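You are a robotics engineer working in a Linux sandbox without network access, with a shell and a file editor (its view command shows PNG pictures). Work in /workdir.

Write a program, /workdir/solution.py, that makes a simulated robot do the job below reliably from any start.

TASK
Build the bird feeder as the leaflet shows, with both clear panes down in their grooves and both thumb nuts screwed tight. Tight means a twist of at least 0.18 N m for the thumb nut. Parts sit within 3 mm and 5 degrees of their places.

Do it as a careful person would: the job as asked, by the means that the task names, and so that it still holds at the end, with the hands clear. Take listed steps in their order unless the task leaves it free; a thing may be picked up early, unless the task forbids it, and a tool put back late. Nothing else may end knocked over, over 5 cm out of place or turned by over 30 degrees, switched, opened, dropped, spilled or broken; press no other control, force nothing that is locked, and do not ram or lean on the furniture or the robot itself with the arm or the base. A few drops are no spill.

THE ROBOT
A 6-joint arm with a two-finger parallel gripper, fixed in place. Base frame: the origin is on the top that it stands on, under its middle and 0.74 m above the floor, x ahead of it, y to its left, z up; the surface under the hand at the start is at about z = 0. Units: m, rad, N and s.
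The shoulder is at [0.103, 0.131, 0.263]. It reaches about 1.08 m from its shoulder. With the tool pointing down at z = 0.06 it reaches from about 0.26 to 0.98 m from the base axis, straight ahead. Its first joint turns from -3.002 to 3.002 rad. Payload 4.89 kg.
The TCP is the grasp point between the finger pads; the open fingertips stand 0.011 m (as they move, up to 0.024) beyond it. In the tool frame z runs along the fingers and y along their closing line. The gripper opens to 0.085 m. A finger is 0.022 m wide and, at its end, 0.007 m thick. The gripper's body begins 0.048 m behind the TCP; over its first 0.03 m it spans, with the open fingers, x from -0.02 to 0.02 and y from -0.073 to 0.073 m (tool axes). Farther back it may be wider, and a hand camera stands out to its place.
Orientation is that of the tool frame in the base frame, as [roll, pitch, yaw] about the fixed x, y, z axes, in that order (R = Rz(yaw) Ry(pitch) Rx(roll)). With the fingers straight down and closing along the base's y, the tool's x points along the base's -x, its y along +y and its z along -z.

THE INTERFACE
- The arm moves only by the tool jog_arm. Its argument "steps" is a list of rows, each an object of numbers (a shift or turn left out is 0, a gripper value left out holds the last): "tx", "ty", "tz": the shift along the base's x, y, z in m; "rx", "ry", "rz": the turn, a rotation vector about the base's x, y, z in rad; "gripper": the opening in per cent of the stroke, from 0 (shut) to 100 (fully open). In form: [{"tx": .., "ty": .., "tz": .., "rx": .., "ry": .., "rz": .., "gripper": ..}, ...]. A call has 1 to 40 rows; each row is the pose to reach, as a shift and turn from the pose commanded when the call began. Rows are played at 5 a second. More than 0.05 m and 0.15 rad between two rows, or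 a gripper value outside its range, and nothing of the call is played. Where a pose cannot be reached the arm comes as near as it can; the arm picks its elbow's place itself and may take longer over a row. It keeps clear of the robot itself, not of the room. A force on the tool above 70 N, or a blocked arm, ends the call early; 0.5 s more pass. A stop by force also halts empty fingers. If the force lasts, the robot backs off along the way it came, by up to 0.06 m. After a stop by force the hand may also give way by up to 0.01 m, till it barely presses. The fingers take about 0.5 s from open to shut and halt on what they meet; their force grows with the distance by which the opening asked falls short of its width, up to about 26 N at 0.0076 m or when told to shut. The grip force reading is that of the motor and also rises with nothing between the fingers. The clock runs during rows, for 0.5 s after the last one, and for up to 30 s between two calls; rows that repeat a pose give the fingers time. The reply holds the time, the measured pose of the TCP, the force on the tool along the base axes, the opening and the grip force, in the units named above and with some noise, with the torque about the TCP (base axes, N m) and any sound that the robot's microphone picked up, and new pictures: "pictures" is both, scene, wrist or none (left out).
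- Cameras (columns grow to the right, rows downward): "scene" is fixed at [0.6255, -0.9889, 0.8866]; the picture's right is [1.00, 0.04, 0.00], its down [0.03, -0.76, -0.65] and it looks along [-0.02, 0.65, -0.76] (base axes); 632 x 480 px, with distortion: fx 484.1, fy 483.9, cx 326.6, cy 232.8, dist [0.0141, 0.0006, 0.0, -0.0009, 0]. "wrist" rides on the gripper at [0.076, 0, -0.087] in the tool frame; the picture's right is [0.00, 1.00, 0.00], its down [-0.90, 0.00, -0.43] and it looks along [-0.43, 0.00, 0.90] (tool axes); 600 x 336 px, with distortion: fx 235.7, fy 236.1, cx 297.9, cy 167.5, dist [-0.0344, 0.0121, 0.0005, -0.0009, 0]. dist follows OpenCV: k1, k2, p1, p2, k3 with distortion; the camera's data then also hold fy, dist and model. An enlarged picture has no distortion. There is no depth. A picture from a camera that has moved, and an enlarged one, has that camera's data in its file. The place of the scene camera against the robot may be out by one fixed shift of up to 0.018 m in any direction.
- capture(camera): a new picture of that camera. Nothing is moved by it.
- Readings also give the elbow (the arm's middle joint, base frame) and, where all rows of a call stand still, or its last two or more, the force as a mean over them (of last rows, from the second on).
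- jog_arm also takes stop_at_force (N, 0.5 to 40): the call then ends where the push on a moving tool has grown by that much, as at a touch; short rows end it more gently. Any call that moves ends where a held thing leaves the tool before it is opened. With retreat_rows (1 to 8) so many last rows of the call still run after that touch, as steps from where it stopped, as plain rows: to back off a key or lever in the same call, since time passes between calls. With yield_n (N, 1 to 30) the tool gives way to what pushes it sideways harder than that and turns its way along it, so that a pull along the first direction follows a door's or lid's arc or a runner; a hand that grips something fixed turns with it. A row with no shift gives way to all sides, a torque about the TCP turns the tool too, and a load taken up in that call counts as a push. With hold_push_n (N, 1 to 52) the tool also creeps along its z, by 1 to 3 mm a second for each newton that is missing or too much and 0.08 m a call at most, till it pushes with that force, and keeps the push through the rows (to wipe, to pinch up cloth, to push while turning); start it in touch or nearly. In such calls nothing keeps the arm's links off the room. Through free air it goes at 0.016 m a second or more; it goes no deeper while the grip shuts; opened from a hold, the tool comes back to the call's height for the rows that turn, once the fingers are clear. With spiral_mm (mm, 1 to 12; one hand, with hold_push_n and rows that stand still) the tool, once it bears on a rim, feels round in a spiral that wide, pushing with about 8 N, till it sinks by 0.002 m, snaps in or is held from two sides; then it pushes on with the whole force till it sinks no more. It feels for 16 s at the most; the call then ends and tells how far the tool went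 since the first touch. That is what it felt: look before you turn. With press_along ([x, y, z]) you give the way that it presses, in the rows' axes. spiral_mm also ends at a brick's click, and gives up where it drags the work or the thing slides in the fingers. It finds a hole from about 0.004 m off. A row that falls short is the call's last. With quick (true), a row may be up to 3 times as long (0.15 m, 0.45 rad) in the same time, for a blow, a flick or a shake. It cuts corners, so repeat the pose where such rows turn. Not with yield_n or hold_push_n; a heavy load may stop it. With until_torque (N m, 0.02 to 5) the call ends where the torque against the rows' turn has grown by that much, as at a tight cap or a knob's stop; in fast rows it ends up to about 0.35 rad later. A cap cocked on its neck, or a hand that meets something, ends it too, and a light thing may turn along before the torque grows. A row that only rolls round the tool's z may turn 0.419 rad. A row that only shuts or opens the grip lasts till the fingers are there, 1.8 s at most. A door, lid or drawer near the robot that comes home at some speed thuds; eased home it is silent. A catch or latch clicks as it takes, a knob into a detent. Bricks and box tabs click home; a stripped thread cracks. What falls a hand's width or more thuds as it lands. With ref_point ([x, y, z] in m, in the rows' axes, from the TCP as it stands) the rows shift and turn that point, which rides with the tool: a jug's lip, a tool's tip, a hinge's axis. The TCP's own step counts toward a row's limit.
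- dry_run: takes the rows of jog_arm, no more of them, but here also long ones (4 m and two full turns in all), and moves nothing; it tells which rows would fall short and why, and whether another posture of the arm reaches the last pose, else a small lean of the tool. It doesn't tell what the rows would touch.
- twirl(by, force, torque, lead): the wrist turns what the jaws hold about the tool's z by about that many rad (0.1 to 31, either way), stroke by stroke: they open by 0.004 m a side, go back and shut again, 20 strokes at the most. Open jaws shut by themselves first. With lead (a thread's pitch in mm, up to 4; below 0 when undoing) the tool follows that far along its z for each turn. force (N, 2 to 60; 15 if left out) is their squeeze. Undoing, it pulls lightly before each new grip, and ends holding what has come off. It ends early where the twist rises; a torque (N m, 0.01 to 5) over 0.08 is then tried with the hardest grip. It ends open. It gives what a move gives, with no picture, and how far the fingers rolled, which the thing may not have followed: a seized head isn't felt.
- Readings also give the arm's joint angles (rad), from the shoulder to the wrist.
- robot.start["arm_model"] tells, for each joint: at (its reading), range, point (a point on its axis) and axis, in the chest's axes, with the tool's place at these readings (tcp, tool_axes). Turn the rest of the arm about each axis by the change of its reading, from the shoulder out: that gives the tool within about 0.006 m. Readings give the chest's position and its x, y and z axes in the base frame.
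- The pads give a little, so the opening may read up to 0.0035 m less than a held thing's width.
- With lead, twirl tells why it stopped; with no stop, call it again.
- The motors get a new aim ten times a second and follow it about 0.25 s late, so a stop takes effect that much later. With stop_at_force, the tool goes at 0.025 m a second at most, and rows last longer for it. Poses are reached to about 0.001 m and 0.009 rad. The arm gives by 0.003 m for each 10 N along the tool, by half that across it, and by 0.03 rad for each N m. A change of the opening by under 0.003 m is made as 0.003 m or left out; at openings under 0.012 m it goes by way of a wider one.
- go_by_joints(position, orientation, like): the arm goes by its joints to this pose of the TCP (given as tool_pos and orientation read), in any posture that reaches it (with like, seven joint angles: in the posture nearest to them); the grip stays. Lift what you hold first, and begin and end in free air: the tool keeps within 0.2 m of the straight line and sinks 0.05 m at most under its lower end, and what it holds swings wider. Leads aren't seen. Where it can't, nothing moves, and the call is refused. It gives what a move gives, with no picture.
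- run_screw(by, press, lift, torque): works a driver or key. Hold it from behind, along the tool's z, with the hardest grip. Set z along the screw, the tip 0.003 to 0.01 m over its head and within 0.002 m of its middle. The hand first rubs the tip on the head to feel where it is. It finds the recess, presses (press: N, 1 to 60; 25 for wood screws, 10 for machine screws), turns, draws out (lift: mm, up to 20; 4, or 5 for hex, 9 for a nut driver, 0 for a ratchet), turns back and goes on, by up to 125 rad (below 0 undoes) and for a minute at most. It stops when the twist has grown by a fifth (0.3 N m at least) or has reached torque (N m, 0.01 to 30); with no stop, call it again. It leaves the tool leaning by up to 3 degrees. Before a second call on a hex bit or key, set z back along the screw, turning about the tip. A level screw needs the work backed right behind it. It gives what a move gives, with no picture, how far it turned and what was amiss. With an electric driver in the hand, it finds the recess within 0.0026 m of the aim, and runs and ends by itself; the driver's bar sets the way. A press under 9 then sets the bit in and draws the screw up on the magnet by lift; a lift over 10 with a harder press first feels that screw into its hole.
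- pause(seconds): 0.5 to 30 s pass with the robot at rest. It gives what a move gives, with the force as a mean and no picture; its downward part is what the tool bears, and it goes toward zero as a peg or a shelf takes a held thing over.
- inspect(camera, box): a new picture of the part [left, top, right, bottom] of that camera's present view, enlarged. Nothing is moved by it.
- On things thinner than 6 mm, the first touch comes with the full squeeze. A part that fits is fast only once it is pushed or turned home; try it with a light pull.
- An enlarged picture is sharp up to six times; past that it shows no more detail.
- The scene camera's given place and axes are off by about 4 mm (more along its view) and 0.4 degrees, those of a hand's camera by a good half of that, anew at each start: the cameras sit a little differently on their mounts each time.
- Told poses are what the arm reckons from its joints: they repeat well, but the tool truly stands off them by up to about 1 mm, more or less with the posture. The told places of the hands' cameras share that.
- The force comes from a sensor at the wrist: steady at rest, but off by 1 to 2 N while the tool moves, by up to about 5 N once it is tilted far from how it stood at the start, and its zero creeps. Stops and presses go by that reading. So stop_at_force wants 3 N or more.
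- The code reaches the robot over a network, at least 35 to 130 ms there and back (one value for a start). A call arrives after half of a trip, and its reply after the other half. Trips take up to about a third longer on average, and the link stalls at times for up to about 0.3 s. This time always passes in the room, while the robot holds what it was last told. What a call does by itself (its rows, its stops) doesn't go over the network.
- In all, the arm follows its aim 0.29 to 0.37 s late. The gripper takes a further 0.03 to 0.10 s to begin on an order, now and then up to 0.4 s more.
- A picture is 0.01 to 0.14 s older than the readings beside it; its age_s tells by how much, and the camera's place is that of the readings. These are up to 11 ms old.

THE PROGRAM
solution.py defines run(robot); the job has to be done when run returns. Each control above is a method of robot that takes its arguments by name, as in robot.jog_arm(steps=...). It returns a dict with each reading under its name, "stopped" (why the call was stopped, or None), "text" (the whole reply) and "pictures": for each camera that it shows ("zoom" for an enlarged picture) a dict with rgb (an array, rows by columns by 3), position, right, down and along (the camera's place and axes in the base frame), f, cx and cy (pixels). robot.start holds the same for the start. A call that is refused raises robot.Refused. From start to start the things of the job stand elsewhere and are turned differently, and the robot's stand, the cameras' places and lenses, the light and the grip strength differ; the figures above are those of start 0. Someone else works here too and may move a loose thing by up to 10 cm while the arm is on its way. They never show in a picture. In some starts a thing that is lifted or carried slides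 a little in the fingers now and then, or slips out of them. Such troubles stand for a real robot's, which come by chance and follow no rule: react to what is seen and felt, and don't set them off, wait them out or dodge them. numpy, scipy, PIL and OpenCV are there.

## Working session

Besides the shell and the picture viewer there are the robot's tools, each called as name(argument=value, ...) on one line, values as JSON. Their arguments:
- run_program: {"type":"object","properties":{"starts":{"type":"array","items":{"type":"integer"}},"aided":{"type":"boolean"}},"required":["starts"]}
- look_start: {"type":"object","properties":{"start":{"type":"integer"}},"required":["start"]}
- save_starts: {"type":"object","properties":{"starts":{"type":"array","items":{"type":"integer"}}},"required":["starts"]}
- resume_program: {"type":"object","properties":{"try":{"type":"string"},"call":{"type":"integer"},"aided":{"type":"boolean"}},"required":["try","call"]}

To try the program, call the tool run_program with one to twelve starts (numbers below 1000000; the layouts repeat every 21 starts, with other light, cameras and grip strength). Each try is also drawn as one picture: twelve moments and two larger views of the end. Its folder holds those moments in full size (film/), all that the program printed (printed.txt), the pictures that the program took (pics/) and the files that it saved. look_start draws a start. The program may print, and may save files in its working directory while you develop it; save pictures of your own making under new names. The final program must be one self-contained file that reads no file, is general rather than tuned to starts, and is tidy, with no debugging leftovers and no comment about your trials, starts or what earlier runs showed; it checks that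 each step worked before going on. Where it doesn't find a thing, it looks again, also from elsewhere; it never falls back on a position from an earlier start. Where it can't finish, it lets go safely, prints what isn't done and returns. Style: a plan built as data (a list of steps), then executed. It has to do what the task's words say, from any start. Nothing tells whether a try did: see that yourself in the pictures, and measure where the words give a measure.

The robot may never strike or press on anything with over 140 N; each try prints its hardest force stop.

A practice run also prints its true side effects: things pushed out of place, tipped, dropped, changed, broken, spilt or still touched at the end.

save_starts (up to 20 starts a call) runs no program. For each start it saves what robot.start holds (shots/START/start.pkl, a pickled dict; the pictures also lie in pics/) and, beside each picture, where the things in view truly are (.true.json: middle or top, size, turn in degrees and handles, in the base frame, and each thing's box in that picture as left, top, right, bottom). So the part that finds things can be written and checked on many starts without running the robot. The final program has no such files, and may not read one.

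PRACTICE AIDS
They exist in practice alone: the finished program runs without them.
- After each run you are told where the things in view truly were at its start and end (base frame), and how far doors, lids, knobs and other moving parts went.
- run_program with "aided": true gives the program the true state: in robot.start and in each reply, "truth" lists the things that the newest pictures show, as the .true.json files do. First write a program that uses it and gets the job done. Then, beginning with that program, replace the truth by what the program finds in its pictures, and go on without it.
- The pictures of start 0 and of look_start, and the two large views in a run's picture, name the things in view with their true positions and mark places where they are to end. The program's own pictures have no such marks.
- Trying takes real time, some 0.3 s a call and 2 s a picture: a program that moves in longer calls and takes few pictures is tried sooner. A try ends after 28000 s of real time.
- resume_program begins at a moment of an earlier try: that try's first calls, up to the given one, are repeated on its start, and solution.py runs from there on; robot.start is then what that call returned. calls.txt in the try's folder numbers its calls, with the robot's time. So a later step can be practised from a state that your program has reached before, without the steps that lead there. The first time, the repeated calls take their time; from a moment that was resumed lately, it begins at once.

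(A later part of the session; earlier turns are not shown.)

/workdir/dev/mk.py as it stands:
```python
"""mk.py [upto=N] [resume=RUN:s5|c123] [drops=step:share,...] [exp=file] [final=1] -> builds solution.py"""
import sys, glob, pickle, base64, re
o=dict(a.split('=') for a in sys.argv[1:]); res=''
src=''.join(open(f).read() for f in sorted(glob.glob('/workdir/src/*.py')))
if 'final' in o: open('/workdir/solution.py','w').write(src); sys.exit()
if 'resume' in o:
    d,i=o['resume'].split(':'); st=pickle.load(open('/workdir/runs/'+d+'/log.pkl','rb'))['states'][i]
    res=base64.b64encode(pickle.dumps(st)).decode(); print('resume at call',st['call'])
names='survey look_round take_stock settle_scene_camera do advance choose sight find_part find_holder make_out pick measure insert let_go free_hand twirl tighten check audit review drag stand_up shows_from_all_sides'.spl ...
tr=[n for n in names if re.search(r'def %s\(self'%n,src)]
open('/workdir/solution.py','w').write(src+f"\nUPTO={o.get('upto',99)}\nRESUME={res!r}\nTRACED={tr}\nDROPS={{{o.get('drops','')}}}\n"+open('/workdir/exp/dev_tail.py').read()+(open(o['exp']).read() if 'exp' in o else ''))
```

```bash
cd /workdir && cat src/55_plan.py src/60_routes.py src/65_grips.py src/67_shifts.py
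```

```text
# ---------------------------------------------------------------- the leaflet's steps

@dataclass(eq=False)
class Step:
    """A part and its place on the feeder floor, in mm and degrees."""
    kind: Kind
    place: tuple            # x, y, z and turn
    entry: float            # height of the part where it first meets what guides it
    rolls: tuple = (0,)     # how it may be rolled about its length while it is set down
    thread: float = 0.0     # how much of the way down it is screwed

    @cached_property
    def seat(self):
        return flat(*np.multiply(self.place[:3], MM), self.place[3] * DEG) @ self.kind.rests[0]

    @property
    def settings(self):
        """The poses in which the part may be let go of."""
        half = self.kind.shape.bounds[1][1]
        return [shifted(self.seat @ pose(turn=rot((roll * DEG, 0, 0))),
                        UP * (self.thread * MM + half * abs(math.sin(roll * DEG)))) for roll in self.rolls]

    @property
    def travel(self):
        return (self.entry - self.place[2] - self.thread) * MM

    def holds(self, part, floor, above=0.0):
        """Whether the part is at this place, or so far above it at the most."""
        seat = part.kind.nearest(floor.T @ self.seat, part.T)
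        off = part.skin - apply(seat, part.kind.shape.skin)
        return np.linalg.norm(off - UP * np.clip(off[:, 2].mean(), 0, above), axis=1).max() < 3.8 * MM


def pair(kind, x, y, z, turn, entry, **more):
    return [Step(kind, (x, y, z, turn), entry, **more), Step(kind, (-x, -y, z, turn + 180), entry, **more)]


PLAN = [Step(WEDGE, (0, 0, 18, 0), 24, rolls=(7, -7)),      # upright, the hand's camera would meet a rod
        *pair(PERCH, 0, 85, 30, 0, 42),
        *pair(DISH, 128, -45, 6.2, 0, 18),
        *pair(PEG, 128, 45, 5, 0, 18),
        *pair(ROLL, 128, 45, 18, 0, 85),
        *pair(GABLE, 70, 0, 18, 90, 169),
        *pair(PANE, 0, 36, 30, 0, 115),
        Step(ROOF, (0, 0, 89.7, 0), 131),
        *pair(WASHER, 70, 0, 148, 0, 169),
        *pair(NUT, 70, 0, 156.8, 0, 169, thread=7.5)]
PITCH = 1.25                # of the rods, in mm
TWISTS = (0.25, 0.25, 0.25, 0.22, 0.2, 0.2)     # N m, call by call: over the 0.18 asked for, less if the fingers slip


# ---------------------------------------------------------------- ways for the hand

HOVER = 27 * MM             # the least room under a carried part, which may slide down in the fingers


def within_reach(T):
    """T, drawn in or pushed out just so far that the arm can stand there."""
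    out = unit((T[:3, 3] - PIVOT) * [1, 1, 0])
    out *= 1 if Posture(T).spare <= 0 else -1
    return next((U for U in (shifted(T, out * far) for far in np.arange(0, 0.25, 0.005)) if Posture(U)), T)


def sweep(A, B, step, bulge, timing):
    """Poses round the robot from A to B, with the last joint turning the way that is open to it.

    The way bows aside by `bulge`; the hand turns between the two shares of it that `timing` gives.
    """
    ends, leans = [], []
    for T in (A, B):
        stance, out = Posture(T), T[:3, 3] - PIVOT
        about = stance.swing - stance.roll
        facing = about + wrap(math.atan2(-T[0, 1], T[1, 1]) - about)
        ends.append(np.array([math.atan2(out[1], out[0]), math.hypot(*out[:2]), facing]))
        leans.append(pose(turn=rot(-UP * facing) @ T[:3, :3]))
    change, aside = ends[1] - ends[0], unit(np.cross(UP, B[:3, 3] - A[:3, 3]))
    length = math.hypot(change[0] * max(ends[0][1], ends[1][1]), change[1], math.pi * bulge)
    turning = max(abs(change[2]), apart(*leans)[1]) / (timing[1] - timing[0])
    for share in np.linspace(0, 1, int(max(length / step, turning / 0.12)) + 2):
        (angle, radius, _), turned = ends[0] + change * share, np.interp(share, timing, (0, 1))
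        place = PIVOT * [1, 1, 0] + heading(angle) * radius + aside * bulge * math.sin(math.pi * share)
        yield flat(*place, ends[0][2] + change[2] * turned) @ between(*leans, turned)


def routes(bench, A, B, gap, part=None, inhand=None, lowest=0.0):
    """Clear ways from A to B. A part is carried as low as may be, and over the table."""
    without, step = ((part,), 15 * MM) if part else ((), 35 * MM)
    relief = Relief(bench.but(without), 16 * MM if part else 28 * MM)
    load = apply(inhand, part.kind.shape.skin) if part else np.zeros((0, 3))
    body = np.vstack([hand_shape(round(gap / MM)).skin, load])
    slide = apply(A, load)[:, 2].max() - apply(A, fingertips(gap))[:, 2].min() if part else 0.0
    clearance = np.clip(slide + 6 * MM, HOVER, 40 * MM)

    def profile(bulge, timing, lowest):
        poses = list(sweep(A, B, step, bulge, timing))
        for _ in range(3):
            need = np.array([max(T[2, 3] + relief.sunk(apply(T, body)) + clearance, lowest) for T in poses])
            need[[0, -1]] = np.maximum(need[[0, -1]], (A[2, 3], B[2, 3]))
            along = np.cumsum([math.dist(T[:2, 3], U[:2, 3]) for T, U in zip(poses[:1] + poses, poses)])
            heights = np.max(need - 1.5 * abs(along - along[:, None]), 1)
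            poses = [within_reach(at_height(T, height)) for T, height in zip(poses, heights)]
        return [A, *poses, B]

    def cost(path):
        risks = [apply(T, load)[:, 2].min() + 0.04 + 2 * max(0.04 - bench.inland(apply(T, load).mean(0)), 0)
                 for T in path]
        return sum((a + b) * (apart(T, U)[0] + 0.03 * apart(T, U)[1])
                   for a, b, T, U in zip(risks, risks[1:], path, path[1:]))

    def clear(path):
        poses = [T for U, V in zip(path, path[1:]) for T in straight(U, V, 0.03)]
        rolls = [Posture(T).roll for T in [A] + poses]
        tight = min(bench.hand_room(T, gap, without) for T in (A, B))
        return abs(np.diff(rolls)).max() < 1 and all(bench.hand_room(T, gap, without) > min(1 * MM, tight - 1 * MM)
                                                     and Posture(T) for T in poses)

    if part:
        styles = [(bulge, timing) for bulge in (0, 0.06, -0.06, 0.12, -0.12) for timing in ((0, 1), (0.35, 0.9))]
        yield from filter(clear, sorted((profile(*style, lowest) for style in styles), key=cost)[:5])
    for height, bulge in ((0, 0), (0, 0.08), (0, -0.08), (0.26, 0), (0.33, 0)):
        yield from filter(clear, [profile(bulge, (0, 1), max(lowest, height))])


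# ---------------------------------------------------------------- grips

@dataclass(eq=False)
class Grip:
    tool: np.ndarray        # the tool in the part's frame
    pinch: Pinch
    cost: float = 0.0

    @property
    def width(self):
        return self.pinch.width * MM

    @property
    def graze(self):
        """The least room for the fingertips; under a thin part they may touch."""
        return min(0.8, self.pinch.depth - 2.1) * MM


@cache
def grips(kind):
    """The hand at every angle about each of the kind's pinches, with the middle or a corner of the pads on it."""
    found = []
    for rank, pinch in enumerate(kind.pinches):
        shallow = min(pinch.depth, 3)
        bites = [(0, pinch.depth, 0), (0, (pinch.depth + shallow) / 2, 0.8)][:1 + (pinch.depth > 5)]
        bites += [(k * (11 - shallow * 5 / 3), shallow, 1.6) for k in (1, -1)]
        for axis in np.outer((1, -1) if kind.turns else (1,), unit(pinch.axis)):
            down = unit(np.cross(axis, (1, 0, 0)))
            for angle in np.arange(48) * 7.5 * DEG:
                H = pose(np.multiply(pinch.point, MM), rot(axis * angle) @ np.column_stack([np.cross(axis, down), axis, down]))
                found += [Grip(H @ pose((-x * MM, 0, depth * MM - tip_of(pinch.width * MM))), pinch,
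                               cost + (rank > 0) * 1.5 + rank * 0.2) for x, depth, cost in bites]
    return found


@dataclass
class Berth:
    """Where a part is to be set down."""
    carrier: Thing          # None for the table
    seats: list             # poses on the carrier, any of which will do
    travel: float = 0.0     # how far it sinks into what guides it

    @property
    def T(self):
        return self.carrier.T if self.carrier else np.eye(4)


@dataclass
class Stance:
    """The hand at a part."""
    cost: float
    index: int              # which of the part's like poses the grip is laid out in
    opening: float
    way: np.ndarray         # the direction from which the hand comes


@dataclass
class Transfer:
    """How a part is taken and set down."""
    grip: Grip
    turn: np.ndarray        # turns the part's frame into the one that the grip is laid out in
    pick: Stance
    berth: Berth
    seat: np.ndarray
    put: Stance

    @property
    def cost(self):
        return self.grip.cost + self.pick.cost + self.put.cost

    def take(self, part):
        return part.T @ self.turn @ self.grip.tool

    @property
    def hover(self):
        return shifted(self.berth.T @ self.seat @ self.grip.tool, UP * (self.berth.travel + HOVER))


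def efforts(grip, frames, kind):
    """How awkwardly the hand would lean with the part at each of the frames; endless where it can't."""
    up = frames[:, 2] @ grip.tool
    tilt, cant = np.arccos(np.clip(-up[:, 2], -1, 1)), np.arcsin(np.minimum(abs(up[:, 1]), 1))
    lowest = np.min(up[:, :3] @ fingertips(grip.width).T, 1) + up[:, 3]
    fine = (tilt < 72 * DEG) & (cant < (65 if kind.turns else 25) * DEG) & (lowest > grip.graze)
    return np.where(fine, tilt / (20 * DEG) + cant / (8 * DEG), np.inf)


def stance(bench, kind, grip, frames, without=(), slanting=False):
    """The best way for the hand to stand at a part that is at one of the frames, or None."""
    tools, effort, best = frames @ grip.tool, efforts(grip, frames, kind), None
    postures = {i: Posture(tools[i]) for i in np.flatnonzero(effort < np.inf)}
    for least, i in sorted((effort[i] + posture.strain(), i) for i, posture in postures.items() if posture)[:30]:
        if best and least > best.cost - 0.3:
            break
        T = tools[i]
        if bench.room(apply(T, fingertips(grip.width)), 0.0, without) < grip.graze:
            continue
        for narrow, play in enumerate((16 * MM, 9 * MM)):
            gap = min(grip.width + play, STROKE)
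            near = bench.hand_room(T, gap, without)
            for slant, way in enumerate([UP] + [-T[:3, 2]] * slanting):
                room = near
                for back in (0.015, 0.035, 0.06):
                    room = room > 2 * MM and min(room, bench.hand_room(shifted(T, way * back), gap, without))
                cost = least + 0.8 * max(6 - room / MM, 0) + narrow + slant
                if room > 2 * MM and (not best or cost < best.cost):
                    best = Stance(cost, i, gap, way)
                if room > 6 * MM:
                    break
            if room > 6 * MM:
                break
    return best


def transfers(bench, part, berth):
    """Ways to bring a part to the berth, the easiest first."""
    kind, ready = part.kind, []
    turns = turns_of(kind, part.T)
    seats = np.concatenate([seat @ turns_of(kind, seat) for seat in berth.seats])
    here, there = part.T @ turns, berth.T @ seats
    bounds = [(grip.cost + efforts(grip, here, kind).min(), grip) for grip in grips(kind)]
    bounds = [(bound + efforts(grip, there, kind).min(), grip) for bound, grip in bounds if bound < np.inf]
    for bound, grip in sorted((pair for pair in bounds if pair[0] < np.inf), key=lambda pair: pair[0]):
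        ready.sort(key=lambda transfer: transfer.cost)
        while ready and ready[0].cost < bound + 1:
            yield ready.pop(0)
        pick = stance(bench, kind, grip, here, slanting=not part.carrier)
        put = pick and stance(bench, kind, grip, there, (part,))
        if put:
            ready.append(Transfer(grip, turns[pick.index], pick, berth, seats[put.index], put))
    yield from sorted(ready, key=lambda transfer: transfer.cost)


def clearings(bench, part, most=3):
    """Free places on the table that are handy for the arm."""
    relief = Relief(bench.but([part]))
    places = square(relief.HALF * relief.CELL - 1e-9, relief.CELL)
    room = np.minimum(ndimage.distance_transform_edt(relief.heights == 0) * relief.CELL, bench.inland(places) + 15 * MM)
    worth = np.minimum(room, 0.1) - 0.15 * abs(np.linalg.norm((places - PIVOT)[..., :2], axis=-1) - 0.55)
    worth -= 0.04 * np.linalg.norm(places - part.place, axis=-1) + (room < 0.8 * part.kind.shape.radius + 12 * MM)
    for _ in range(most):
        best = np.unravel_index(worth.argmax(), worth.shape)
        if worth[best] > -0.5:
            yield places[best]
        worth -= np.linalg.norm(places - places[best], axis=-1) < 0.08


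def stages(bench, part):
    """Berths where a part can be set down to be taken anew, those nearest to its usual lie first."""
    kind, places = part.kind, list(clearings(bench, part))

    def new(T):
        return (math.dist(apply(T, kind.shape.middle)[:2], part.place[:2]) > 0.03
                or apart(kind.nearest(T, part.T), part.T)[1] > 50 * DEG)

    for rank, rest in enumerate(kind.rests):
        if rank < kind.propped:
            yield from (Berth(holder, [T @ rest], 20 * MM) for holder, T in bench.vacancies(part)
                        if new(holder.T @ T @ rest))
            continue
        for place in places:
            yaws = np.arange(12 if kind.turns or abs(rest[2, 2]) < 0.9 else 1) * 30 * DEG
            seats = [flat(*place, yaw) @ rest for yaw in yaws]
            seats = [T for T in seats if new(T) and bench.room(apply(T, kind.shape.skin), 0.0, (part,)) > 8 * MM]
            if seats:
                yield Berth(None, seats)


# ---------------------------------------------------------------- parts that no grip reaches

def toward(place, shift):
    return flat(*place, math.atan2(shift[1], shift[0]))


def drags(bench, part, untried):
    """Ways to slide a part to a roomier or handier place: the shut hand's pose on its top, and the shift."""
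    relief, still, skin = Relief(bench.but([part])), np.zeros(3), part.skin
    taken = relief.heights > skin[:, 2].min() + 3 * MM
    room = (ndimage.distance_transform_edt(~taken) - ndimage.distance_transform_edt(taken)) * relief.CELL
    top = skin[skin[:, 2] > skin[:, 2].max() - 2 * MM].mean(0)

    def spare(shift):
        return min(room[relief.cells(skin + shift)].min(), bench.inland(part.place + shift) + 20 * MM)

    def worth(shift):
        awkward = max(abs(math.hypot(*(part.place + shift - PIVOT)[:2]) - 0.58) - 0.22, 0)
        return min(spare(shift), 0.08) - awkward - 0.1 * np.linalg.norm(shift)

    shifts = [heading(angle * DEG) * far * MM for angle in range(0, 360, 15) for far in (15, 30, 50, 80, 120)]
    shifts = [shift for shift in shifts if worth(shift) > worth(still) and untried(toward(part.place, shift))
              and min(spare(shift * share) for share in np.linspace(0.1, 1, 10)) >= min(spare(still), 8 * MM)]
    for lean in (0, 15, -15, 30, -30, 45, -45, 60, -60):
        hands = [hand(still, facing * DEG, lean * DEG) for facing in range(0, 360, 20)]
        hands = [shifted(H, top - apply(H, (11 * MM * np.sign(lean), 0, tip_of(0)))) for H in hands]
        for H in sorted(filter(Posture, hands), key=lambda H: Posture(H).strain()):
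            if all(bench.hand_room(shifted(H, -H[:3, 2] * back), 0.0, (part,)) > 3 * MM for back in (0, 0.03, 0.07)):
                for shift in sorted(shifts, key=worth, reverse=True)[:20]:
                    steps = (shift / 3, shift / 1.5, shift, shift + UP * 0.04)
                    if all(bench.hand_room(shifted(H, step), 0.0, (part,)) > 3 * MM for step in steps):
                        yield H, shift
                        break
```

```bash
cd /workdir && cat src/70_survey.py
```

```text
# ---------------------------------------------------------------- getting to know the table

KIT = ((ROOF, 1), (STAND, 1), (PEG_BLOCK, 1), (PERCH_RACK, 1), (DISH, 2), (ROLL, 2), (WEDGE, 1), (NUT, 2), (WASHER, 2))
# Where the hand looks from, in the feeder floor's frame: x, y, the way it faces, and whether the floor is enlarged.
LOOKOUTS = ((0, -0.09, 90, True), (-0.2, -0.2, 90, False), (0.22, -0.2, 90, False), (-0.07, 0, 0, True),
            (0.2, 0.03, -90, False), (0, 0.06, -90, True), (-0.24, 0, -90, False))
MORE_LOOKOUTS = ((0.3, -0.15, 0), (0.3, 0.1, -30), (0, -0.22, -45), (-0.25, -0.15, -135), (-0.25, 0.12, 135))
HIGH, ALOFT = 0.3, 0.21
FIXED = np.zeros(6)
LYING_FLAT = leeway(10, 10, 0.1, 0.02, 0.02, 3)
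AS_SEEN = leeway(3, 3, 0.5, 0.1, 0.1, 2)
IN_HOLDER = leeway(4, 1, 0.3, 1.5, 0.8, 1)


class Scout:
    """Gets the hand about, and keeps the bench true to what the cameras show."""

    def __init__(self, robot):
        self.arm, self.bench = Arm(robot), Bench()
        self.hold = 0.0         # the opening at which the fingers shut on what they hold
        self.tried = []         # where the hand has been in vain, and the drags that have been made

    @property
    def floor(self):
        return self.bench.all(FLOOR)[0]

    @property
    def held(self):
        return next(iter(self.bench.load(self.arm)), None)

    def untried(self, T):
        return all(distance > 10 * MM or angle > 25 * DEG for distance, angle in (apart(T, U) for U in self.tried))

    def mind_grip(self):
        """Notices when the part has left the fingers, and takes it off the bench until it is found again."""
        part, arm = self.held, self.arm
        if part and (abs(arm.gap - self.hold) > min(4.5 * MM, self.hold / 2) or "left the tool" in (arm.stopped or "")):
            self.bench.lose(part)
            arm.grip(max(arm.gap, self.hold) + 9 * MM)
            raise Trouble(f"the {part.kind.name} left the fingers")

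    def touch(self, *poses, **how):
        """Moves, and returns whether the hand got there unstopped."""
        arrived = self.arm.move(*poses, **how)
        self.mind_grip()
        return arrived

    def go(self, *poses, **how):
        if not self.touch(*poses, **how):
            raise Trouble(f"the arm stopped: {self.arm.stopped}")

    def route(self, goal, opening=0.0, lowest=ALOFT):
        part, gap = self.held, max(self.arm.gap, opening)
        found = routes(self.bench, self.arm.aim, goal, gap, *((part, part.local) if part else (None, None, lowest)))
        return next(filter(self.arm.reaches, found), None)

    def travel(self, goal, opening=None, path=None):
        """Takes the hand to the goal, and back from what it meets. The empty hand comes down gently."""
        path = path or self.route(goal, opening or 0.0)
        if not path:
            raise Trouble("no clear way for the arm")
        wary = not self.held and path[-1][2, 3] < min(ALOFT, path[-2][2, 3] - 2 * MM)
        arrived = self.touch(*path[1:len(path) - int(wary)], opening=opening, step=17 * MM if self.held else 45 * MM)
        if not arrived or wary and not self.touch(path[-1], step=5 * MM, stop_at_force=10):
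            why, passed = self.arm.stopped, max(1, np.argmin([apart(T, self.arm.T)[0] for T in path]))
            self.tried.append(goal)
            self.touch(*path[:passed][:-4:-1], step=17 * MM)
            raise Trouble(f"the arm didn't get through: {why}")

    def stand(self, poses, lowest=ALOFT):
        """Brings the open hand to the first of the poses that it can get to."""
        for T in filter(self.untried, map(within_reach, poses)):
            path = self.bench.hand_room(T, STROKE) > 20 * MM and self.route(T, STROKE, lowest)
            if path:
                self.travel(T, STROKE, path)
                return True
        return False

    def look_from(self, position, facing):
        """A wrist view from about that place, or None if the hand can't get there."""
        if self.stand((hand(position, facing + turn * DEG) for turn in (0, 20, -20, 45, -45)), HIGH):
            return self.arm.look()
        return None

    def look_at(self, place, radius, lean=0.0, sides=(0, 120, -120)):
        """Wide and enlarged views of what is round a place, from several sides."""
        views, camera = [], self.arm.mounts["wrist"].told
        for side in sides:
            facings = math.atan2(*(place - PIVOT)[1::-1]) + (side + np.array([0, 25, -25, 45, -45])) * DEG
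            poses = [shifted(H, place - apply(H @ camera, (0, 0, distance)))
                     for distance in (0.33, 0.42) for H in (hand((0, 0, 0), facing, lean) for facing in facings)]
            if self.stand(sorted(poses, key=lambda T: not Posture(T))):
                views += self.arm.look_twice(place + np.array([heading(k * math.pi / 4) for k in range(8)]) * radius)
        return views

    # The first look round

    def find_floor(self):
        """The feeder floor's rough pose, its x pointing away from the robot."""
        here = Posture(self.arm.T).swing
        for swing in (None, 0.7, -0.5, 0, 1.4, -1.2):
            if swing is not None:
                self.look_from(PIVOT * [1, 1, 0] + heading(here + swing) * 0.5 + UP * HIGH, here + swing + 0.3)
            for camera in ("scene", "wrist"):
                view = self.arm.look(camera)
                fits = search(FLOOR.shape, 2, [view], PEDESTAL.shape.solids, view.on_level(view.size / 2, 0)[0], 0.6)
                if fits and fits[0].match > 0.45 and fits[0].colour > 0.8:
                    T = fits[0].T
                    return T if T[:3, 0] @ (T[:3, 3] - PIVOT) > 0 else T @ flat(yaw=math.pi)
        raise Trouble("the feeder floor is nowhere to be seen")

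    def settle_wrist_camera(self, F, views, close):
        """Fits the wrist camera's seat so that the feeder floor shows in one place from all sides. Returns that."""
        mount, yaws = self.arm.mounts["wrist"], yaw_of(F) + np.arange(-2, 3) * DEG
        mount.twist = np.zeros(6)
        shown = [match_near(FLOOR.shape, yaws, [view], NO_SOLIDS, F[:3, 3], 16 * MM).T - F for view in close]
        effects = np.vstack([np.hstack([np.eye(2), -view.told[:2, :3]]) for view in close])
        shifts = np.linalg.lstsq(effects, np.concatenate([T[:2, 3] for T in shown]), rcond=0.05)[0]
        F, mount.twist[:3] = shifted(F, (*shifts[:2], 0)), shifts[2:]
        for reach in (6 * MM, 4 * MM, 2 * MM):
            F = levelled(fit(FLOOR.shape, F, views + close, LYING_FLAT, reach, mount=mount,
                             play=leeway(3, 3, 3, 0.3, 0.3, 0.3)).T)
        return F

    def look_round(self, F):
        """Looks over the table from all sides of the feeder floor. Returns the views, or None if they disagree."""
        views, close = [], []
        for x, y, facing, enlarge in LOOKOUTS:
            view = self.look_from(apply(F, (x, y, HIGH)), yaw_of(F) + facing * DEG)
            if view and enlarge:
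                if not close:
                    fits = search(FLOOR.shape, 2, [view], NO_SOLIDS, F[:3, 3], 0.15)
                    F = FLOOR.nearest(fits[0].T, F) if fits else F
                close.append(self.arm.look_closer(apply(F, FLOOR.shape.skin), view))
            views += [view] if view else []
        F = self.settle_wrist_camera(F, views, close) if close else F
        if len(close) < 2 or min(fit(FLOOR.shape, F, [view], AS_SEEN / 10, 1 * MM).match for view in close) < 0.6:
            return None
        self.bench.add(FLOOR, F)
        return views

    def find_leaflet(self, views, overviews):
        """The leaflet stands along a long side of the feeder floor. The overviews tell its columns apart."""
        F, shape, others, fits = self.floor.T, LEAFLET.shape, self.bench.solids(), []
        for side, x in product((0, math.pi), (0, 0.16, -0.16)):
            near = match_near(shape, yaw_of(F) + side + np.arange(-30, 31, 5) * DEG, views, others,
                              apply(F @ flat(yaw=side), (x, 0.19, 0)), 0.11)
            for T in (near.T @ flat(column * 82 * MM) for column in (0, 1, -1)):
                far = fit(shape, T, overviews, AS_SEEN, 6 * MM, others)
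                score = 0.2 * near.match + (far.match if far.count > 200 else near.match)
                fits += [Fit(T, score, far.count)] * self.bench.vacant(shape, T)
        best = max(fits, key=lambda found: found.match, default=None)
        if best and best.match > 0.42:
            self.bench.add(LEAFLET, best.T)

    def take_stock(self, views):
        """Adds what the views show of the kit, and returns whether that is all of it."""
        for kind, count in KIT:
            if len(self.bench.all(kind)) < count:
                shape, others = filled(kind), self.bench.solids()
                for found in search(shape, kind.turns, views, others, self.floor.place, 0.68, 3 + 3 * count):
                    wanted = len(self.bench.all(kind)) < count and self.bench.vacant(shape, found.T)
                    if wanted and sure(found) and found.count > 0.6 * len(shape.edges):
                        self.bench.add(kind, found.T)
        return all(len(self.bench.all(kind)) == count for kind, count in KIT)

    def look_farther(self):
        F = self.floor.T
        views = [self.look_from(apply(F, (x, y, HIGH)), yaw_of(F) + facing * DEG) for x, y, facing in MORE_LOOKOUTS]
        return [view for view in views if view]

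    def settle_scene_camera(self, views):
        """Fits the scene camera's seat on all that the wrist camera has found, from the likeliest few starts."""
        mount, whole, seats = self.arm.mounts["scene"], Shape(), []
        for thing in self.bench.things[1:]:
            whole.add(thing.kind.shape, thing.T)
        mount.twist, shifts = np.zeros(6), square(30 * MM, 3 * MM)
        edges = likeness(FLOOR.shape, self.floor.T, views, self.bench.solids([self.floor]),
                         -shifts.reshape(-1, 3) @ mount.told[:3, :3].T)[0].reshape(shifts.shape[:2])
        peaks = edges == ndimage.maximum_filter(edges, 3)
        for shift in shifts[peaks][np.argsort(-edges[peaks])[:2]]:
            mount.twist = np.concatenate([shift, np.zeros(3)])
            for reach in (10 * MM, 5 * MM):
                found = fit(whole, np.eye(4), views, FIXED, reach, PEDESTAL.shape.solids, mount=mount,
                            play=leeway(10, 10, 10, 0.5, 0.5, 0.5))
            seats.append((found.match, mount.twist))
        mount.twist = max(seats, key=lambda seat: seat[0])[1]

    def survey(self):
        self.go(within_reach(at_height(self.arm.aim, max(HIGH, self.arm.aim[2, 3]))))
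        views = next(filter(None, (self.look_round(self.find_floor()) for _ in range(3))), None)
        if not views:
            raise Trouble("the views of the feeder floor don't agree")
        overviews = [self.arm.overview, self.arm.look("scene"), self.arm.look_closer(self.floor.skin)]
        self.settle_scene_camera(overviews)
        self.find_leaflet(views, overviews[:2])
        if not self.take_stock(views) or not self.bench.all(LEAFLET):
            views += self.look_farther()
            if not self.bench.all(LEAFLET):
                self.find_leaflet(views, [self.arm.look("scene")])
            self.take_stock(views)
        self.bench.chart_table()
        self.settle_scene_camera(overviews)

    # Keeping track

    def refit(self, thing, views):
        """Fits the feeder floor or a holder anew, and returns its pose as it shows from here."""
        shape, others = thing.kind.shape, self.bench.solids([thing])
        found = fit(shape, thing.T, views, AS_SEEN, 4 * MM, others)
        if found.count > 60 and found.match < 0.6:
            things, whole = self.bench.group(thing)
            near = match_near(whole, yaw_of(thing.T) + np.arange(-10, 11, 2) * DEG, views[:1],
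                              self.bench.solids(things), thing.T[:3, 3], 28 * MM)
            before = thing.T
            thing.put(near.T)
            again = fit(shape, near.T, views, AS_SEEN, 3 * MM, self.bench.solids([thing]))
            found = again if again.match > found.match + 0.15 and again.count > 60 else found
            thing.put(before)
        thing.put(levelled(found.T))
        return found.T

    def overlook(self, points, thing, T):
        """A list of the scene camera's enlarged view of the points, trued on a thing that shows at T."""
        view = self.arm.look_closer(points)
        view.mount = copy.copy(view.mount)
        things, shape = self.bench.group(thing)
        found = fit(shape, T, [view], FIXED, 3 * MM, self.bench.solids(things), mount=view.mount,
                    play=leeway(0, 0, 0, 0.1, 0.1, 0.02))
        return [view] if found.match > 0.4 else []

    def strayed(self, views):
        """A thing that could be in the way and that the views no longer show in its place, or None."""
        for thing in self.bench.things[1:]:
            if not thing.carrier and thing.kind is not LEAFLET and thing.skin[:, 2].max() > 20 * MM:
                things, shape = self.bench.group(thing)
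                others, paint = self.bench.solids(things), apply(thing.T, shape.paint[shape.colour])
                clear = [view for view in views if view.sees(paint, others).mean() > 0.7]
                if clear and likeness(shape, thing.T, clear, others, slack=3 * MM).sum() < 0.8:
                    return thing
        return None

    def sight(self, part):
        """Refits a part and its holder from here. Returns what turned out to be gone from its place, or None."""
        views, holder, T = self.arm.look_twice(part.skin), part.carrier, part.T
        shape, others = part.kind.shape, self.bench.solids([part])
        if holder:
            things, whole = self.bench.group(holder)
            found = max((match_near(whole, [yaw_of(holder.T)], views[:1], self.bench.solids(things), holder.T[:3, 3],
                                    radius) for radius in (0, 12 * MM)), key=lambda found: found.score)
            if not sure(found):
                return holder
            holder.put(found.T)
            foot = flat(*part.place[:2], part.skin[:, 2].min(), yaw_of(holder.T))
            found = fit(shape, part.T, views, IN_HOLDER, 4 * MM, self.bench.solids([part]), foot)
        else:
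            offsets = square(12 * MM, 2 * MM).reshape(-1, 3)
            shift = offsets[likeness(shape, T, views, others, offsets).sum(0).argmax()]
            found = fit(shape, shifted(T, shift), views, AS_SEEN, 4 * MM, others, pose(part.place + shift))
            found.colour = likeness(shape, found.T, views, others)[1, 0]
        if not (found.match > 0.35 if holder else sure(found)):
            return part
        part.put(found.T, holder)
        return self.strayed([views[0], self.arm.look("scene")])

    def find_holder(self, thing):
        """Searches for a holder, or the feeder floor, that is no longer where it was."""
        things, shape = self.bench.group(thing)
        place, views = thing.T[:3, 3], []
        for side, radius in ((0, 0.14), (100, 0.14), (-100, 0.3), (180, 0.7)):
            views += self.look_at(place + UP * 0.06, 0.2, sides=(side,))
            for found in search(shape, thing.kind.turns, views[::2], self.bench.solids(things), place, radius):
                if sure(found) and self.bench.vacant(shape, found.T, things):
                    thing.put(found.T)
                    return
        raise Trouble(f"the {thing.kind.name} is nowhere to be seen")

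    def nests(self, part):
        """For each place that would guide the part, the poses in which it might stick there."""
        kind, slots = part.kind, [holder.T @ T for holder, T in self.bench.vacancies(part)]
        places = [(T, 20 * MM) for T in slots]
        places += [(T @ flat(x * MM) @ rest, 2 * MM) for T in slots for rest in kind.rests[1:kind.propped]
                   for x in (-16, -8, 0, 8, 16)]
        places += [(self.floor.T @ step.seat, step.travel + step.thread * MM) for step in PLAN if step.kind is kind
                   and not any(step.holds(other, self.floor) for other in self.bench.all(kind))]
        yaws = np.arange(0, 360, 4) * DEG if kind is GABLE else [0.0]
        return [np.array([shifted(T @ flat(yaw=yaw), UP * z) for yaw in yaws for z in np.arange(0, travel, 2 * MM)])
                for T, travel in places]

    def make_out(self, part, views, centre, radius):
        """The best fit of a part that lies anyhow around the centre."""
        tumble, others, shape = Tumble(part.kind, views, self.bench.things), self.bench.solids(), part.kind.shape

        def best_of(poses):
            fits = [fit(shape, T, views, ANYHOW, 4 * MM, others, pose(apply(T, shape.middle))) for T in poses]
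            for found in fits:
                found.colour = likeness(shape, found.T, views, others)[1, 0]
                found.match *= not any(twin.shares_place(found.T) for twin in self.bench.all(part.kind))
            return max(fits, key=lambda found: found.score * (found.count > 40))

        nested = [poses[tumble.scores(poses, 2 * MM).argmax()] for poses in self.nests(part)]
        best = best_of(nested + tumble.candidates(centre, radius))
        for again in range(4):
            if best.match < 0.78:
                around = apply(best.T, shape.middle) if again % 2 else centre
                best = best_of([best.T] + tumble.candidates(around, 0.05))
        return best_of(best.T @ part.kind.lookalikes)

    def find_part(self, part):
        """Searches for a part that has fallen or has been moved, first near where it was, then all over."""
        self.bench.lose(part)
        kind, centre, views, fits = part.kind, part.place * [1, 1, 0] + UP * 0.02, [], []
        for radius, lean, sides in ((0.14, 0, (0, 120, -120)), (0.3, 30, (180, 60, -60)), (0.7, 0, ())):
            views += self.look_at(centre, min(radius, 0.2), lean * DEG, sides) if sides else self.look_farther()
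            found = self.make_out(part, views + [self.arm.look("scene")], centre, radius)
            place = apply(found.T, kind.shape.middle)
            if found.match > 0.3 and (math.dist(place, centre) > 0.09 or not plain(found)):
                close = self.look_at(place, kind.shape.radius + 0.03, lean * DEG, (30, 150, -90))
                found = self.make_out(part, close, place, 0.05) if close else found
            fits.append(found)
            if plain(found):
                break
        best = max(filter(sure, fits), key=lambda found: found.match, default=None)
        if not best:
            raise Trouble(f"the {kind.name} is nowhere to be seen")
        self.bench.regain(part, best.T)

    def has_moved(self, thing):
        """Searches for a thing anew, and tells whether it really is elsewhere."""
        before = thing.T
        (self.find_part if thing.kind.pinches else self.find_holder)(thing)
        thing.put(thing.kind.nearest(thing.T, before), thing.carrier)
        distance, angle = apart(before, thing.T)
        return distance > 5 * MM or angle > 5 * DEG
```

```bash
cd /workdir && cat src/80_build.py
```

```text
# ---------------------------------------------------------------- building

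IN_HAND = leeway(1.2, 0.5, 2, 0.5, 2, 0.5)
SEATED = leeway(2, 2, 2, 2, 2, 2)


def best_fit(fits, doubt=0.3):
    """The best of the fits. The first one is the likeliest, and those turned away from it are doubted."""
    return max(fits, key=lambda found: found.match + 0.06 * (found is fits[0])
               - doubt * min(apart(found.T, fits[0].T)[1] / (25 * DEG), 1))


class Builder(Scout):
    """Takes the parts and puts them in their places."""

    def __init__(self, robot):
        super().__init__(robot)
        self.parts = {}         # step: the part that has been chosen for it
        self.done = set()       # the steps whose parts are in their places
        self.tight = set()      # the nuts that have been screwed tight

    # Taking a part

    def clear_of(self, part, T, grip, way, margin):
        """The tool at T drawn back along the way until the fingertips are above the part and what stands with it."""
        near = self.bench.group(part.carrier)[0] if part.carrier and part.carrier.kind.holds else [part]
        rise = max(thing.skin[:, 2].max() for thing in near) + margin - apply(T, fingertips(grip.width))[:, 2].min()
        return shifted(T, way * min(rise / way[2], 0.1))

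    def over(self, part, transfer):
        return self.clear_of(part, transfer.take(part), transfer.grip, transfer.pick.way, 15 * MM)

    def lift(self, part, transfer):
        """The way from the grip to where the part can go straight up."""
        take = transfer.take(part)
        if transfer.pick.way is UP:
            return [take]
        return [shifted(T, UP * 3 * MM) for T in (take, self.over(part, transfer))]

    def choose(self, part, step):
        """The easiest transfer of a part to its place or else to where it is better to take, and the way to it."""
        for berth in chain([Berth(self.floor, step.settings, step.travel)], stages(self.bench, part)):
            fresh = (transfer for transfer in transfers(self.bench, part, berth) if self.untried(self.over(part, transfer)))
            for transfer in islice(fresh, 6):
                path, lift = self.route(self.over(part, transfer), transfer.pick.opening), self.lift(part, transfer)
                carry = path and next(routes(self.bench, lift[-1], transfer.hover, transfer.grip.width, part,
                                             inverse(transfer.grip.tool)), None)
                if carry and self.arm.reaches([*thinned(path, 14), *lift, *thinned(carry, 23),
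                                               shifted(transfer.hover, -UP * (berth.travel + HOVER))]):
                    return transfer, path
        return None

    def approach(self, part, path, opening):
        """Brings the hand over a part and returns whether all is still where it was."""
        before = part.T
        try:
            self.travel(path[-1], opening, path)
        except Trouble:
            self.has_moved(self.sight(part) or part)
            raise
        gone = self.sight(part)
        if gone:
            if self.has_moved(gone) or gone is part.carrier and self.has_moved(part):
                return False
            self.travel(path[-1], opening)
        return apart(before, part.T)[0] < 5 * MM

    def pick(self, part, transfer):
        arm, grip, lift = self.arm, transfer.grip, self.lift(part, transfer)
        take, over = transfer.take(part), self.over(part, transfer)
        self.go(over)
        arm.move(take, step=4 * MM, stop_at_force=6)
        trouble = apart(arm.T, take)[0] > 2.5 * MM and f"the fingers met something on their way to the {part.kind.name}"
        if not trouble:
            arm.grip(0.0)
            if not -min(4.5 * MM, grip.width / 2) < arm.gap - grip.width < 2.5 * MM:
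                trouble = f"the fingers shut to {arm.gap / MM:.0f} mm instead of on the {part.kind.name}"
                arm.grip(transfer.pick.opening)
        if trouble:
            self.go(over, step=10 * MM)
            self.bench.lose(part)
            self.tried.append(over)
            raise Trouble(trouble)
        local = inverse(arm.T) @ part.T @ transfer.turn
        aside = apply(local, np.multiply(grip.pinch.point, MM))[1]
        part.put(arm.T @ shifted(local, (0, -aside, 0)), arm)
        self.hold = arm.gap
        if len(lift) > 1:
            self.go(*lift, step=8 * MM)

    def drag(self, part):
        """Slides a part with the fingertips to where it may be easier to take. Returns whether there was a way."""
        arm = self.arm
        for H, shift in islice(drags(self.bench, part, self.untried), 8):
            path = self.route(shifted(H, -H[:3, 2] * 0.07))
            if path and arm.reaches([*thinned(path, 30), H, shifted(H, shift)]):
                self.tried.append(toward(part.place, shift))
                if self.approach(part, path, 0.0):
                    self.go(shifted(H, UP * 8 * MM), step=10 * MM)
                    if not self.touch(shifted(H, -UP * 22 * MM), step=1.5 * MM, stop_at_force=4):
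                        self.go(shifted(arm.aim, -UP * 3.5 * MM))
                        self.touch(shifted(arm.aim, shift), step=4 * MM, stop_at_force=15)
                    part.put(shifted(part.T, (arm.T - H)[:3, 3] * [1, 1, 0]))
                    self.go(shifted(arm.aim, UP * 0.05), step=12 * MM)
                return True
        return False

    # Setting it down

    def measure(self, transfer, touched=False):
        """Fits the berth and the held part in the same views, and returns the tool pose that seats the part."""
        part, arm, berth, shape = self.held, self.arm, transfer.berth, self.held.kind.shape
        target = apply(berth.T @ transfer.seat, shape.skin)
        target[:, 2] = target[:, 2].min() + berth.travel
        points = np.vstack([target, part.skin])
        views = arm.look_twice(points)
        seen = self.refit(berth.carrier, views) if berth.carrier else np.eye(4)
        views += self.overlook(points, berth.carrier, seen) if berth.carrier else []
        pinch = pose(apply(part.T, np.multiply(transfer.grip.pinch.point, MM)), arm.T[:3, :3])
        others, local, fits = self.bench.solids([part]), inverse(pinch) @ part.T, []
        bite = tip_of(arm.gap) - apply(part.local, shape.skin)[:, 2].min()
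        for pitches, enough in (((0,), 0.85 + touched), ((4, -4, 9, -9), 0.75), ((15, -15, 22, -22, 30, -30), 0.7),
                                ((38, -38, 46, -46, 54, -54, 62, -62, 70, -70), 0)):
            for pitch, slide in product(pitches, (0, -5 * MM, *np.arange(5 * MM, min(bite + 2 * MM, 32 * MM), 5 * MM))):
                T = shifted(pinch @ pose(turn=rot((0, pitch * DEG, 0))) @ local, -UP * slide)
                fits.append(fit(shape, T, views, IN_HAND, 3.5 * MM, others, pinch))
            best = best_fit(fits, 0.22 if touched else 0.32)
            if best.match > enough:
                break
        part.put(best.T, arm)
        goal = part.kind.nearest(seen @ transfer.seat, part.T) @ inverse(part.local)
        if best.match < 0.3 or self.bench.hand_room(goal, arm.gap, (part,)) < -1 * MM:
            raise Trouble(f"the {part.kind.name} sits askew in the fingers")
        return goal

    def lower(self, goal, travel, push):
        """Lowers the part toward its seat until it bears, slowest where it enters. Returns how far it is short."""
        arm, entry = self.arm, goal[2, 3] + travel
        path, bottom = [arm.aim], goal[2, 3] - (1.5 * MM if travel else 5 * MM)
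        for height, step in ((entry + 4 * MM, 4), (entry - 5 * MM, 1.3), (goal[2, 3] + 5 * MM, 5), (bottom, 1.1)):
            if bottom <= height < path[-1][2, 3]:
                path += straight(path[-1], at_height(goal, height), step * MM)
        if not self.touch(*path, stop_at_force=push) and arm.T[2, 3] > goal[2, 3] + 2 * MM:
            # The hand gives way after a stop, so it feels its way down once more.
            self.touch(at_height(goal, max(arm.T[2, 3] - 6 * MM, bottom)), step=0.6 * MM, stop_at_force=push)
        return arm.T[2, 3] - goal[2, 3]

    def dips_in(self, goal, travel):
        """Dips a long part into its guides and tells whether it is free; one end that catches would tip it over."""
        arm, entry = self.arm, goal[2, 3] + travel
        force, torque = arm.force, arm.torque
        free = self.touch(*straight(arm.aim, at_height(goal, entry + 3 * MM), 3 * MM),
                          *straight(at_height(goal, entry + 3 * MM), at_height(goal, entry - 4.5 * MM), 1 * MM),
                          stop_at_force=5)
        return free and arm.force[2] - force[2] < 2.5 and abs((arm.torque - torque) @ arm.T[:3, 1]) < 0.1

    def feel(self, entering):
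        """Works a part loose that bears: round in a spiral at the entry, and with a wriggle farther down."""
        arm, about = self.arm, pose(self.held.place)
        if entering:
            arm.press(12, [arm.aim] * 2, spiral_mm=3)
        else:
            arm.press(10, [about @ flat(yaw=k * DEG) @ inverse(about) @ arm.aim
                           for k in (0, 0.7, 1.4, 2, 1.4, 0.7, 0, -0.7, -1.4, -2, -1.4, -0.7, 0, 0)])
        self.mind_grip()

    def insert(self, transfer):
        """Lowers the held part into its berth, going by sight and then by feel."""
        arm, part, travel, aside = self.arm, self.held, transfer.berth.travel, np.zeros(3)
        long = travel and np.ptp(apply(transfer.seat, part.kind.shape.skin)[:, :2], axis=0).max() > 0.12
        for attempt in range(6):
            goal = shifted(self.measure(transfer), aside)
            self.touch(shifted(goal, UP * (travel + 10 * MM)), step=5 * MM, stop_at_force=8)
            for push in (6, 10, 14):
                wary = long and attempt < 3 and push == 6
                if (not wary or self.dips_in(goal, travel)) and self.lower(goal, travel, push) < (2 if travel else 8) * MM:
                    return
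                before, goal = part.skin, self.measure(transfer, touched=True)
                short, rise = arm.T[2, 3] - goal[2, 3], (part.skin - before)[:, 2]
                if long and np.ptp(rise) > 4 * MM:
                    aside = 0.5 * aside + unit((part.place - before[rise.argmax()]) * [1, 1, 0]) * MM
                    break
                if short < 2 * MM:
                    return
                if short > travel + (-8 if wary else 5) * MM:
                    break
                self.feel(short > travel - 4 * MM)
                if arm.T[2, 3] - goal[2, 3] < 3.5 * MM:
                    return
                goal = at_height(arm.aim, goal[2, 3])
            self.go(at_height(arm.aim, max(goal[2, 3] + travel, arm.aim[2, 3]) + HOVER), step=10 * MM)
        raise Trouble(f"the {part.kind.name} doesn't go into its place")

    def let_go(self, part, transfer):
        arm, holder = self.arm, transfer.berth.carrier
        part.put(part.T, holder if holder and holder.kind.holds else None)
        arm.grip(transfer.put.opening)
        self.go(self.clear_of(part, arm.aim, transfer.grip, UP, 20 * MM), step=12 * MM)

    def free_hand(self):
        """Sets down what the hand holds, at a free place if it can get to one."""
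        part, arm = self.held, self.arm
        grip = Grip(inverse(part.local), Pinch(apply(inverse(part.local), UP * 0.01) / MM, self.hold / MM, 2))
        for berth in stages(self.bench, part):
            seats = np.concatenate([seat @ turns_of(part.kind, seat) for seat in berth.seats])
            put = stance(self.bench, part.kind, grip, berth.T @ seats, (part,))
            transfer = put and Transfer(grip, np.eye(4), put, berth, seats[put.index], put)
            path = put and self.route(transfer.hover)
            if path:
                self.travel(transfer.hover, path=path)
                self.lower(shifted(transfer.hover, -UP * (berth.travel + HOVER)), berth.travel, 6)
                break
        else:
            self.touch(at_height(arm.aim, 0.0), step=5 * MM, stop_at_force=6)
        self.bench.lose(part)
        arm.grip(arm.gap + 12 * MM)

    # Nuts

    def twirl(self, part):
        """Runs the nut between the fingers down until it is tight."""
        arm = self.arm
        part.put(part.T)
        for twist in TWISTS:
            arm.note(arm.call("twirl", by=25.0, force=30, torque=twist, lead=PITCH))
            if arm.stopped:
                if "torque" in arm.stopped:
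                    self.tight.add(part)
                break

    def tighten(self, part):
        """Takes a nut that stands on its rod from straight above, and screws it down."""
        arm, grip = self.arm, min(grips(NUT), key=lambda grip: grip.cost + grip.tool[2, 2])
        frames = pose(part.place - NUT.shape.middle) @ NUT.likes
        best = stance(self.bench, NUT, grip, frames, (part,))
        if not best:
            raise Trouble("the hand can't stand over the thumb nut")
        take = frames[best.index] @ grip.tool
        self.travel(shifted(take, UP * 30 * MM), best.opening)
        arm.move(take, step=4 * MM, stop_at_force=6)
        self.twirl(part)
        self.go(shifted(arm.aim, UP * 35 * MM), step=12 * MM)

    # Checking

    def judge(self, part, step, views, seen):
        """Fits a part at and above its place on the floor that shows at `seen`. Returns that and its rival's match."""
        shape, others = part.kind.shape, self.bench.solids([part])
        seat = part.kind.nearest(seen @ step.seat, part.T)
        fits = [fit(shape, T, views, SEATED, 3.5 * MM, others, pose(apply(T, shape.middle)))
                for T in (shifted(seat, UP * rise * MM) for rise in (0, 6, 12))]
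        best = best_fit(fits)
        best.colour = likeness(shape, best.T, views, others)[1, 0]
        part.put(self.floor.T @ inverse(seen) @ best.T, part.carrier)
        return best, max([found.match for found in fits if apart(found.T, best.T)[0] > 3 * MM], default=0)

    def shows_from_all_sides(self, part, step):
        views = self.look_at(part.place, part.kind.shape.radius + 0.04, 20 * DEG, (60, 180, -60))
        return sure(self.judge(part, step, views, self.refit(self.floor, views))[0])

    def check(self, part, step):
        """Fits a part that has been let go of at its place, and looks from other sides where that leaves a doubt."""
        views = self.arm.look_twice(part.skin)
        seen = self.refit(self.floor, views)
        best, rival = self.judge(part, step, views + self.overlook(part.skin, self.floor, seen), seen)
        evident = best.match > max(0.7, rival + 0.1) and step.holds(part, self.floor, step.thread * MM)
        if not evident and not self.shows_from_all_sides(part, step):
            self.bench.lose(part)
        else:
            self.review(views)

    def review(self, views):
        """Takes back the steps whose parts no longer show in their places."""
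        parts = {step: self.parts[step] for step in PLAN if step in self.done}
        fits = [fit(part.kind.shape, part.T, views, SEATED / 2, 3 * MM, self.bench.solids([part]), pose(part.place))
                for part in parts.values()]
        for (step, part), found in zip(parts.items(), fits):
            if found.count > 60 and found.match < 0.5:
                if not (self.shows_from_all_sides(part, step) and step.holds(part, self.floor)):
                    self.done.remove(step)
                    self.bench.lose(part)

    def audit(self):
        """Looks the feeder over from two sides."""
        views = self.look_at(self.floor.place, 0.16, sides=(70, -110))
        self.refit(self.floor, views)
        self.review(views)

    # The steps

    def bring(self, part, step, transfer, path):
        """Takes a part and puts it in its place, or down where it is better to take."""
        if self.approach(part, path, transfer.pick.opening):
            self.pick(part, transfer)
            self.travel(transfer.hover)
            self.insert(transfer)
            arrived = transfer.berth.carrier is self.floor
            if arrived and step.thread and tilt_of(self.arm.T) > 177 * DEG:
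                self.twirl(part)
            self.let_go(part, transfer)
            if arrived:
                self.check(part, step)

    def advance(self, step, part):
        """Does the next thing that a part needs on its way to its place."""
        if self.held:
            self.free_hand()
        elif part not in self.bench.things:
            self.find_part(part)
            self.audit()
        elif step.thread and step.holds(part, self.floor, step.thread * MM):
            self.tighten(part)
            self.check(part, step)
        elif choice := self.choose(part, step):
            self.bring(part, step, *choice)
        elif part.carrier or not self.drag(part):
            self.bench.lose(part)
            self.tried.clear()
            raise Trouble(f"no grip reaches the {part.kind.name}")

    def fetch(self, kind):
        """The nearest part of a kind that no step has yet."""
        if all(part in self.parts.values() for part in self.bench.all(kind)):
            self.take_stock(self.look_at(self.floor.place, 0.3) + self.look_farther())
        free = [part for part in self.bench.all(kind) + self.bench.lost if part.kind is kind
                and part not in self.parts.values()]
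        return min(free, key=lambda part: math.dist(part.place, self.floor.place), default=Thing(kind, self.floor.T))

    def do(self, step):
        """Takes a step one move farther, and marks it as done when its part is in place."""
        part = self.parts[step] = self.parts.get(step) or self.fetch(step.kind)
        if not self.seated(step, part):
            self.advance(step, part)
        if self.seated(step, part):
            part.put(part.kind.nearest(self.floor.T @ step.seat, part.T), self.floor)
            self.done.add(step)
            if len(self.done) == len(PLAN):
                self.audit()

    def seated(self, step, part):
        return (part in self.bench.things and not part.carrier and step.holds(part, self.floor)
                and (part in self.tight or not step.thread))

    def build(self):
        """Works on the first step that isn't done until none is left, or one has used up its tries."""
        self.survey()
        tries = dict.fromkeys(PLAN, 30)
        while step := next((step for step in PLAN if step not in self.done), None):
            if tries[step] <= 0:
                raise Trouble(f"the {step.kind.name} can't be put in its place")
            tries[step] -= 1
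            try:
                self.do(step)
            except Trouble as trouble:
                print(f"Trouble with the {step.kind.name}: {trouble}")
                tries[step] -= 1

    def withdraw(self):
        """Leaves the hand empty and well above everything."""
        if self.held:
            self.free_hand()
        self.go(within_reach(at_height(self.arm.aim, max(HIGH, self.arm.aim[2, 3]))), step=20 * MM)


def run(robot):
    builder = Builder(robot)
    for job in (builder.build, builder.withdraw):
        try:
            job()
        except Exception as trouble:    # whatever it is, the hand still lets go safely
            print("Stopped:", trouble)
    left = [step.kind.name for step in PLAN if step not in builder.done]
    print("Not done: " + ", ".join(left) if left else "The bird feeder is built.")
```

```bash
cd /workdir && python3 dev/mk.py && python3 -c "import ast;ast.parse(open('solution.py').read())" && cp -r src src_042
```

```text
(no output)
```

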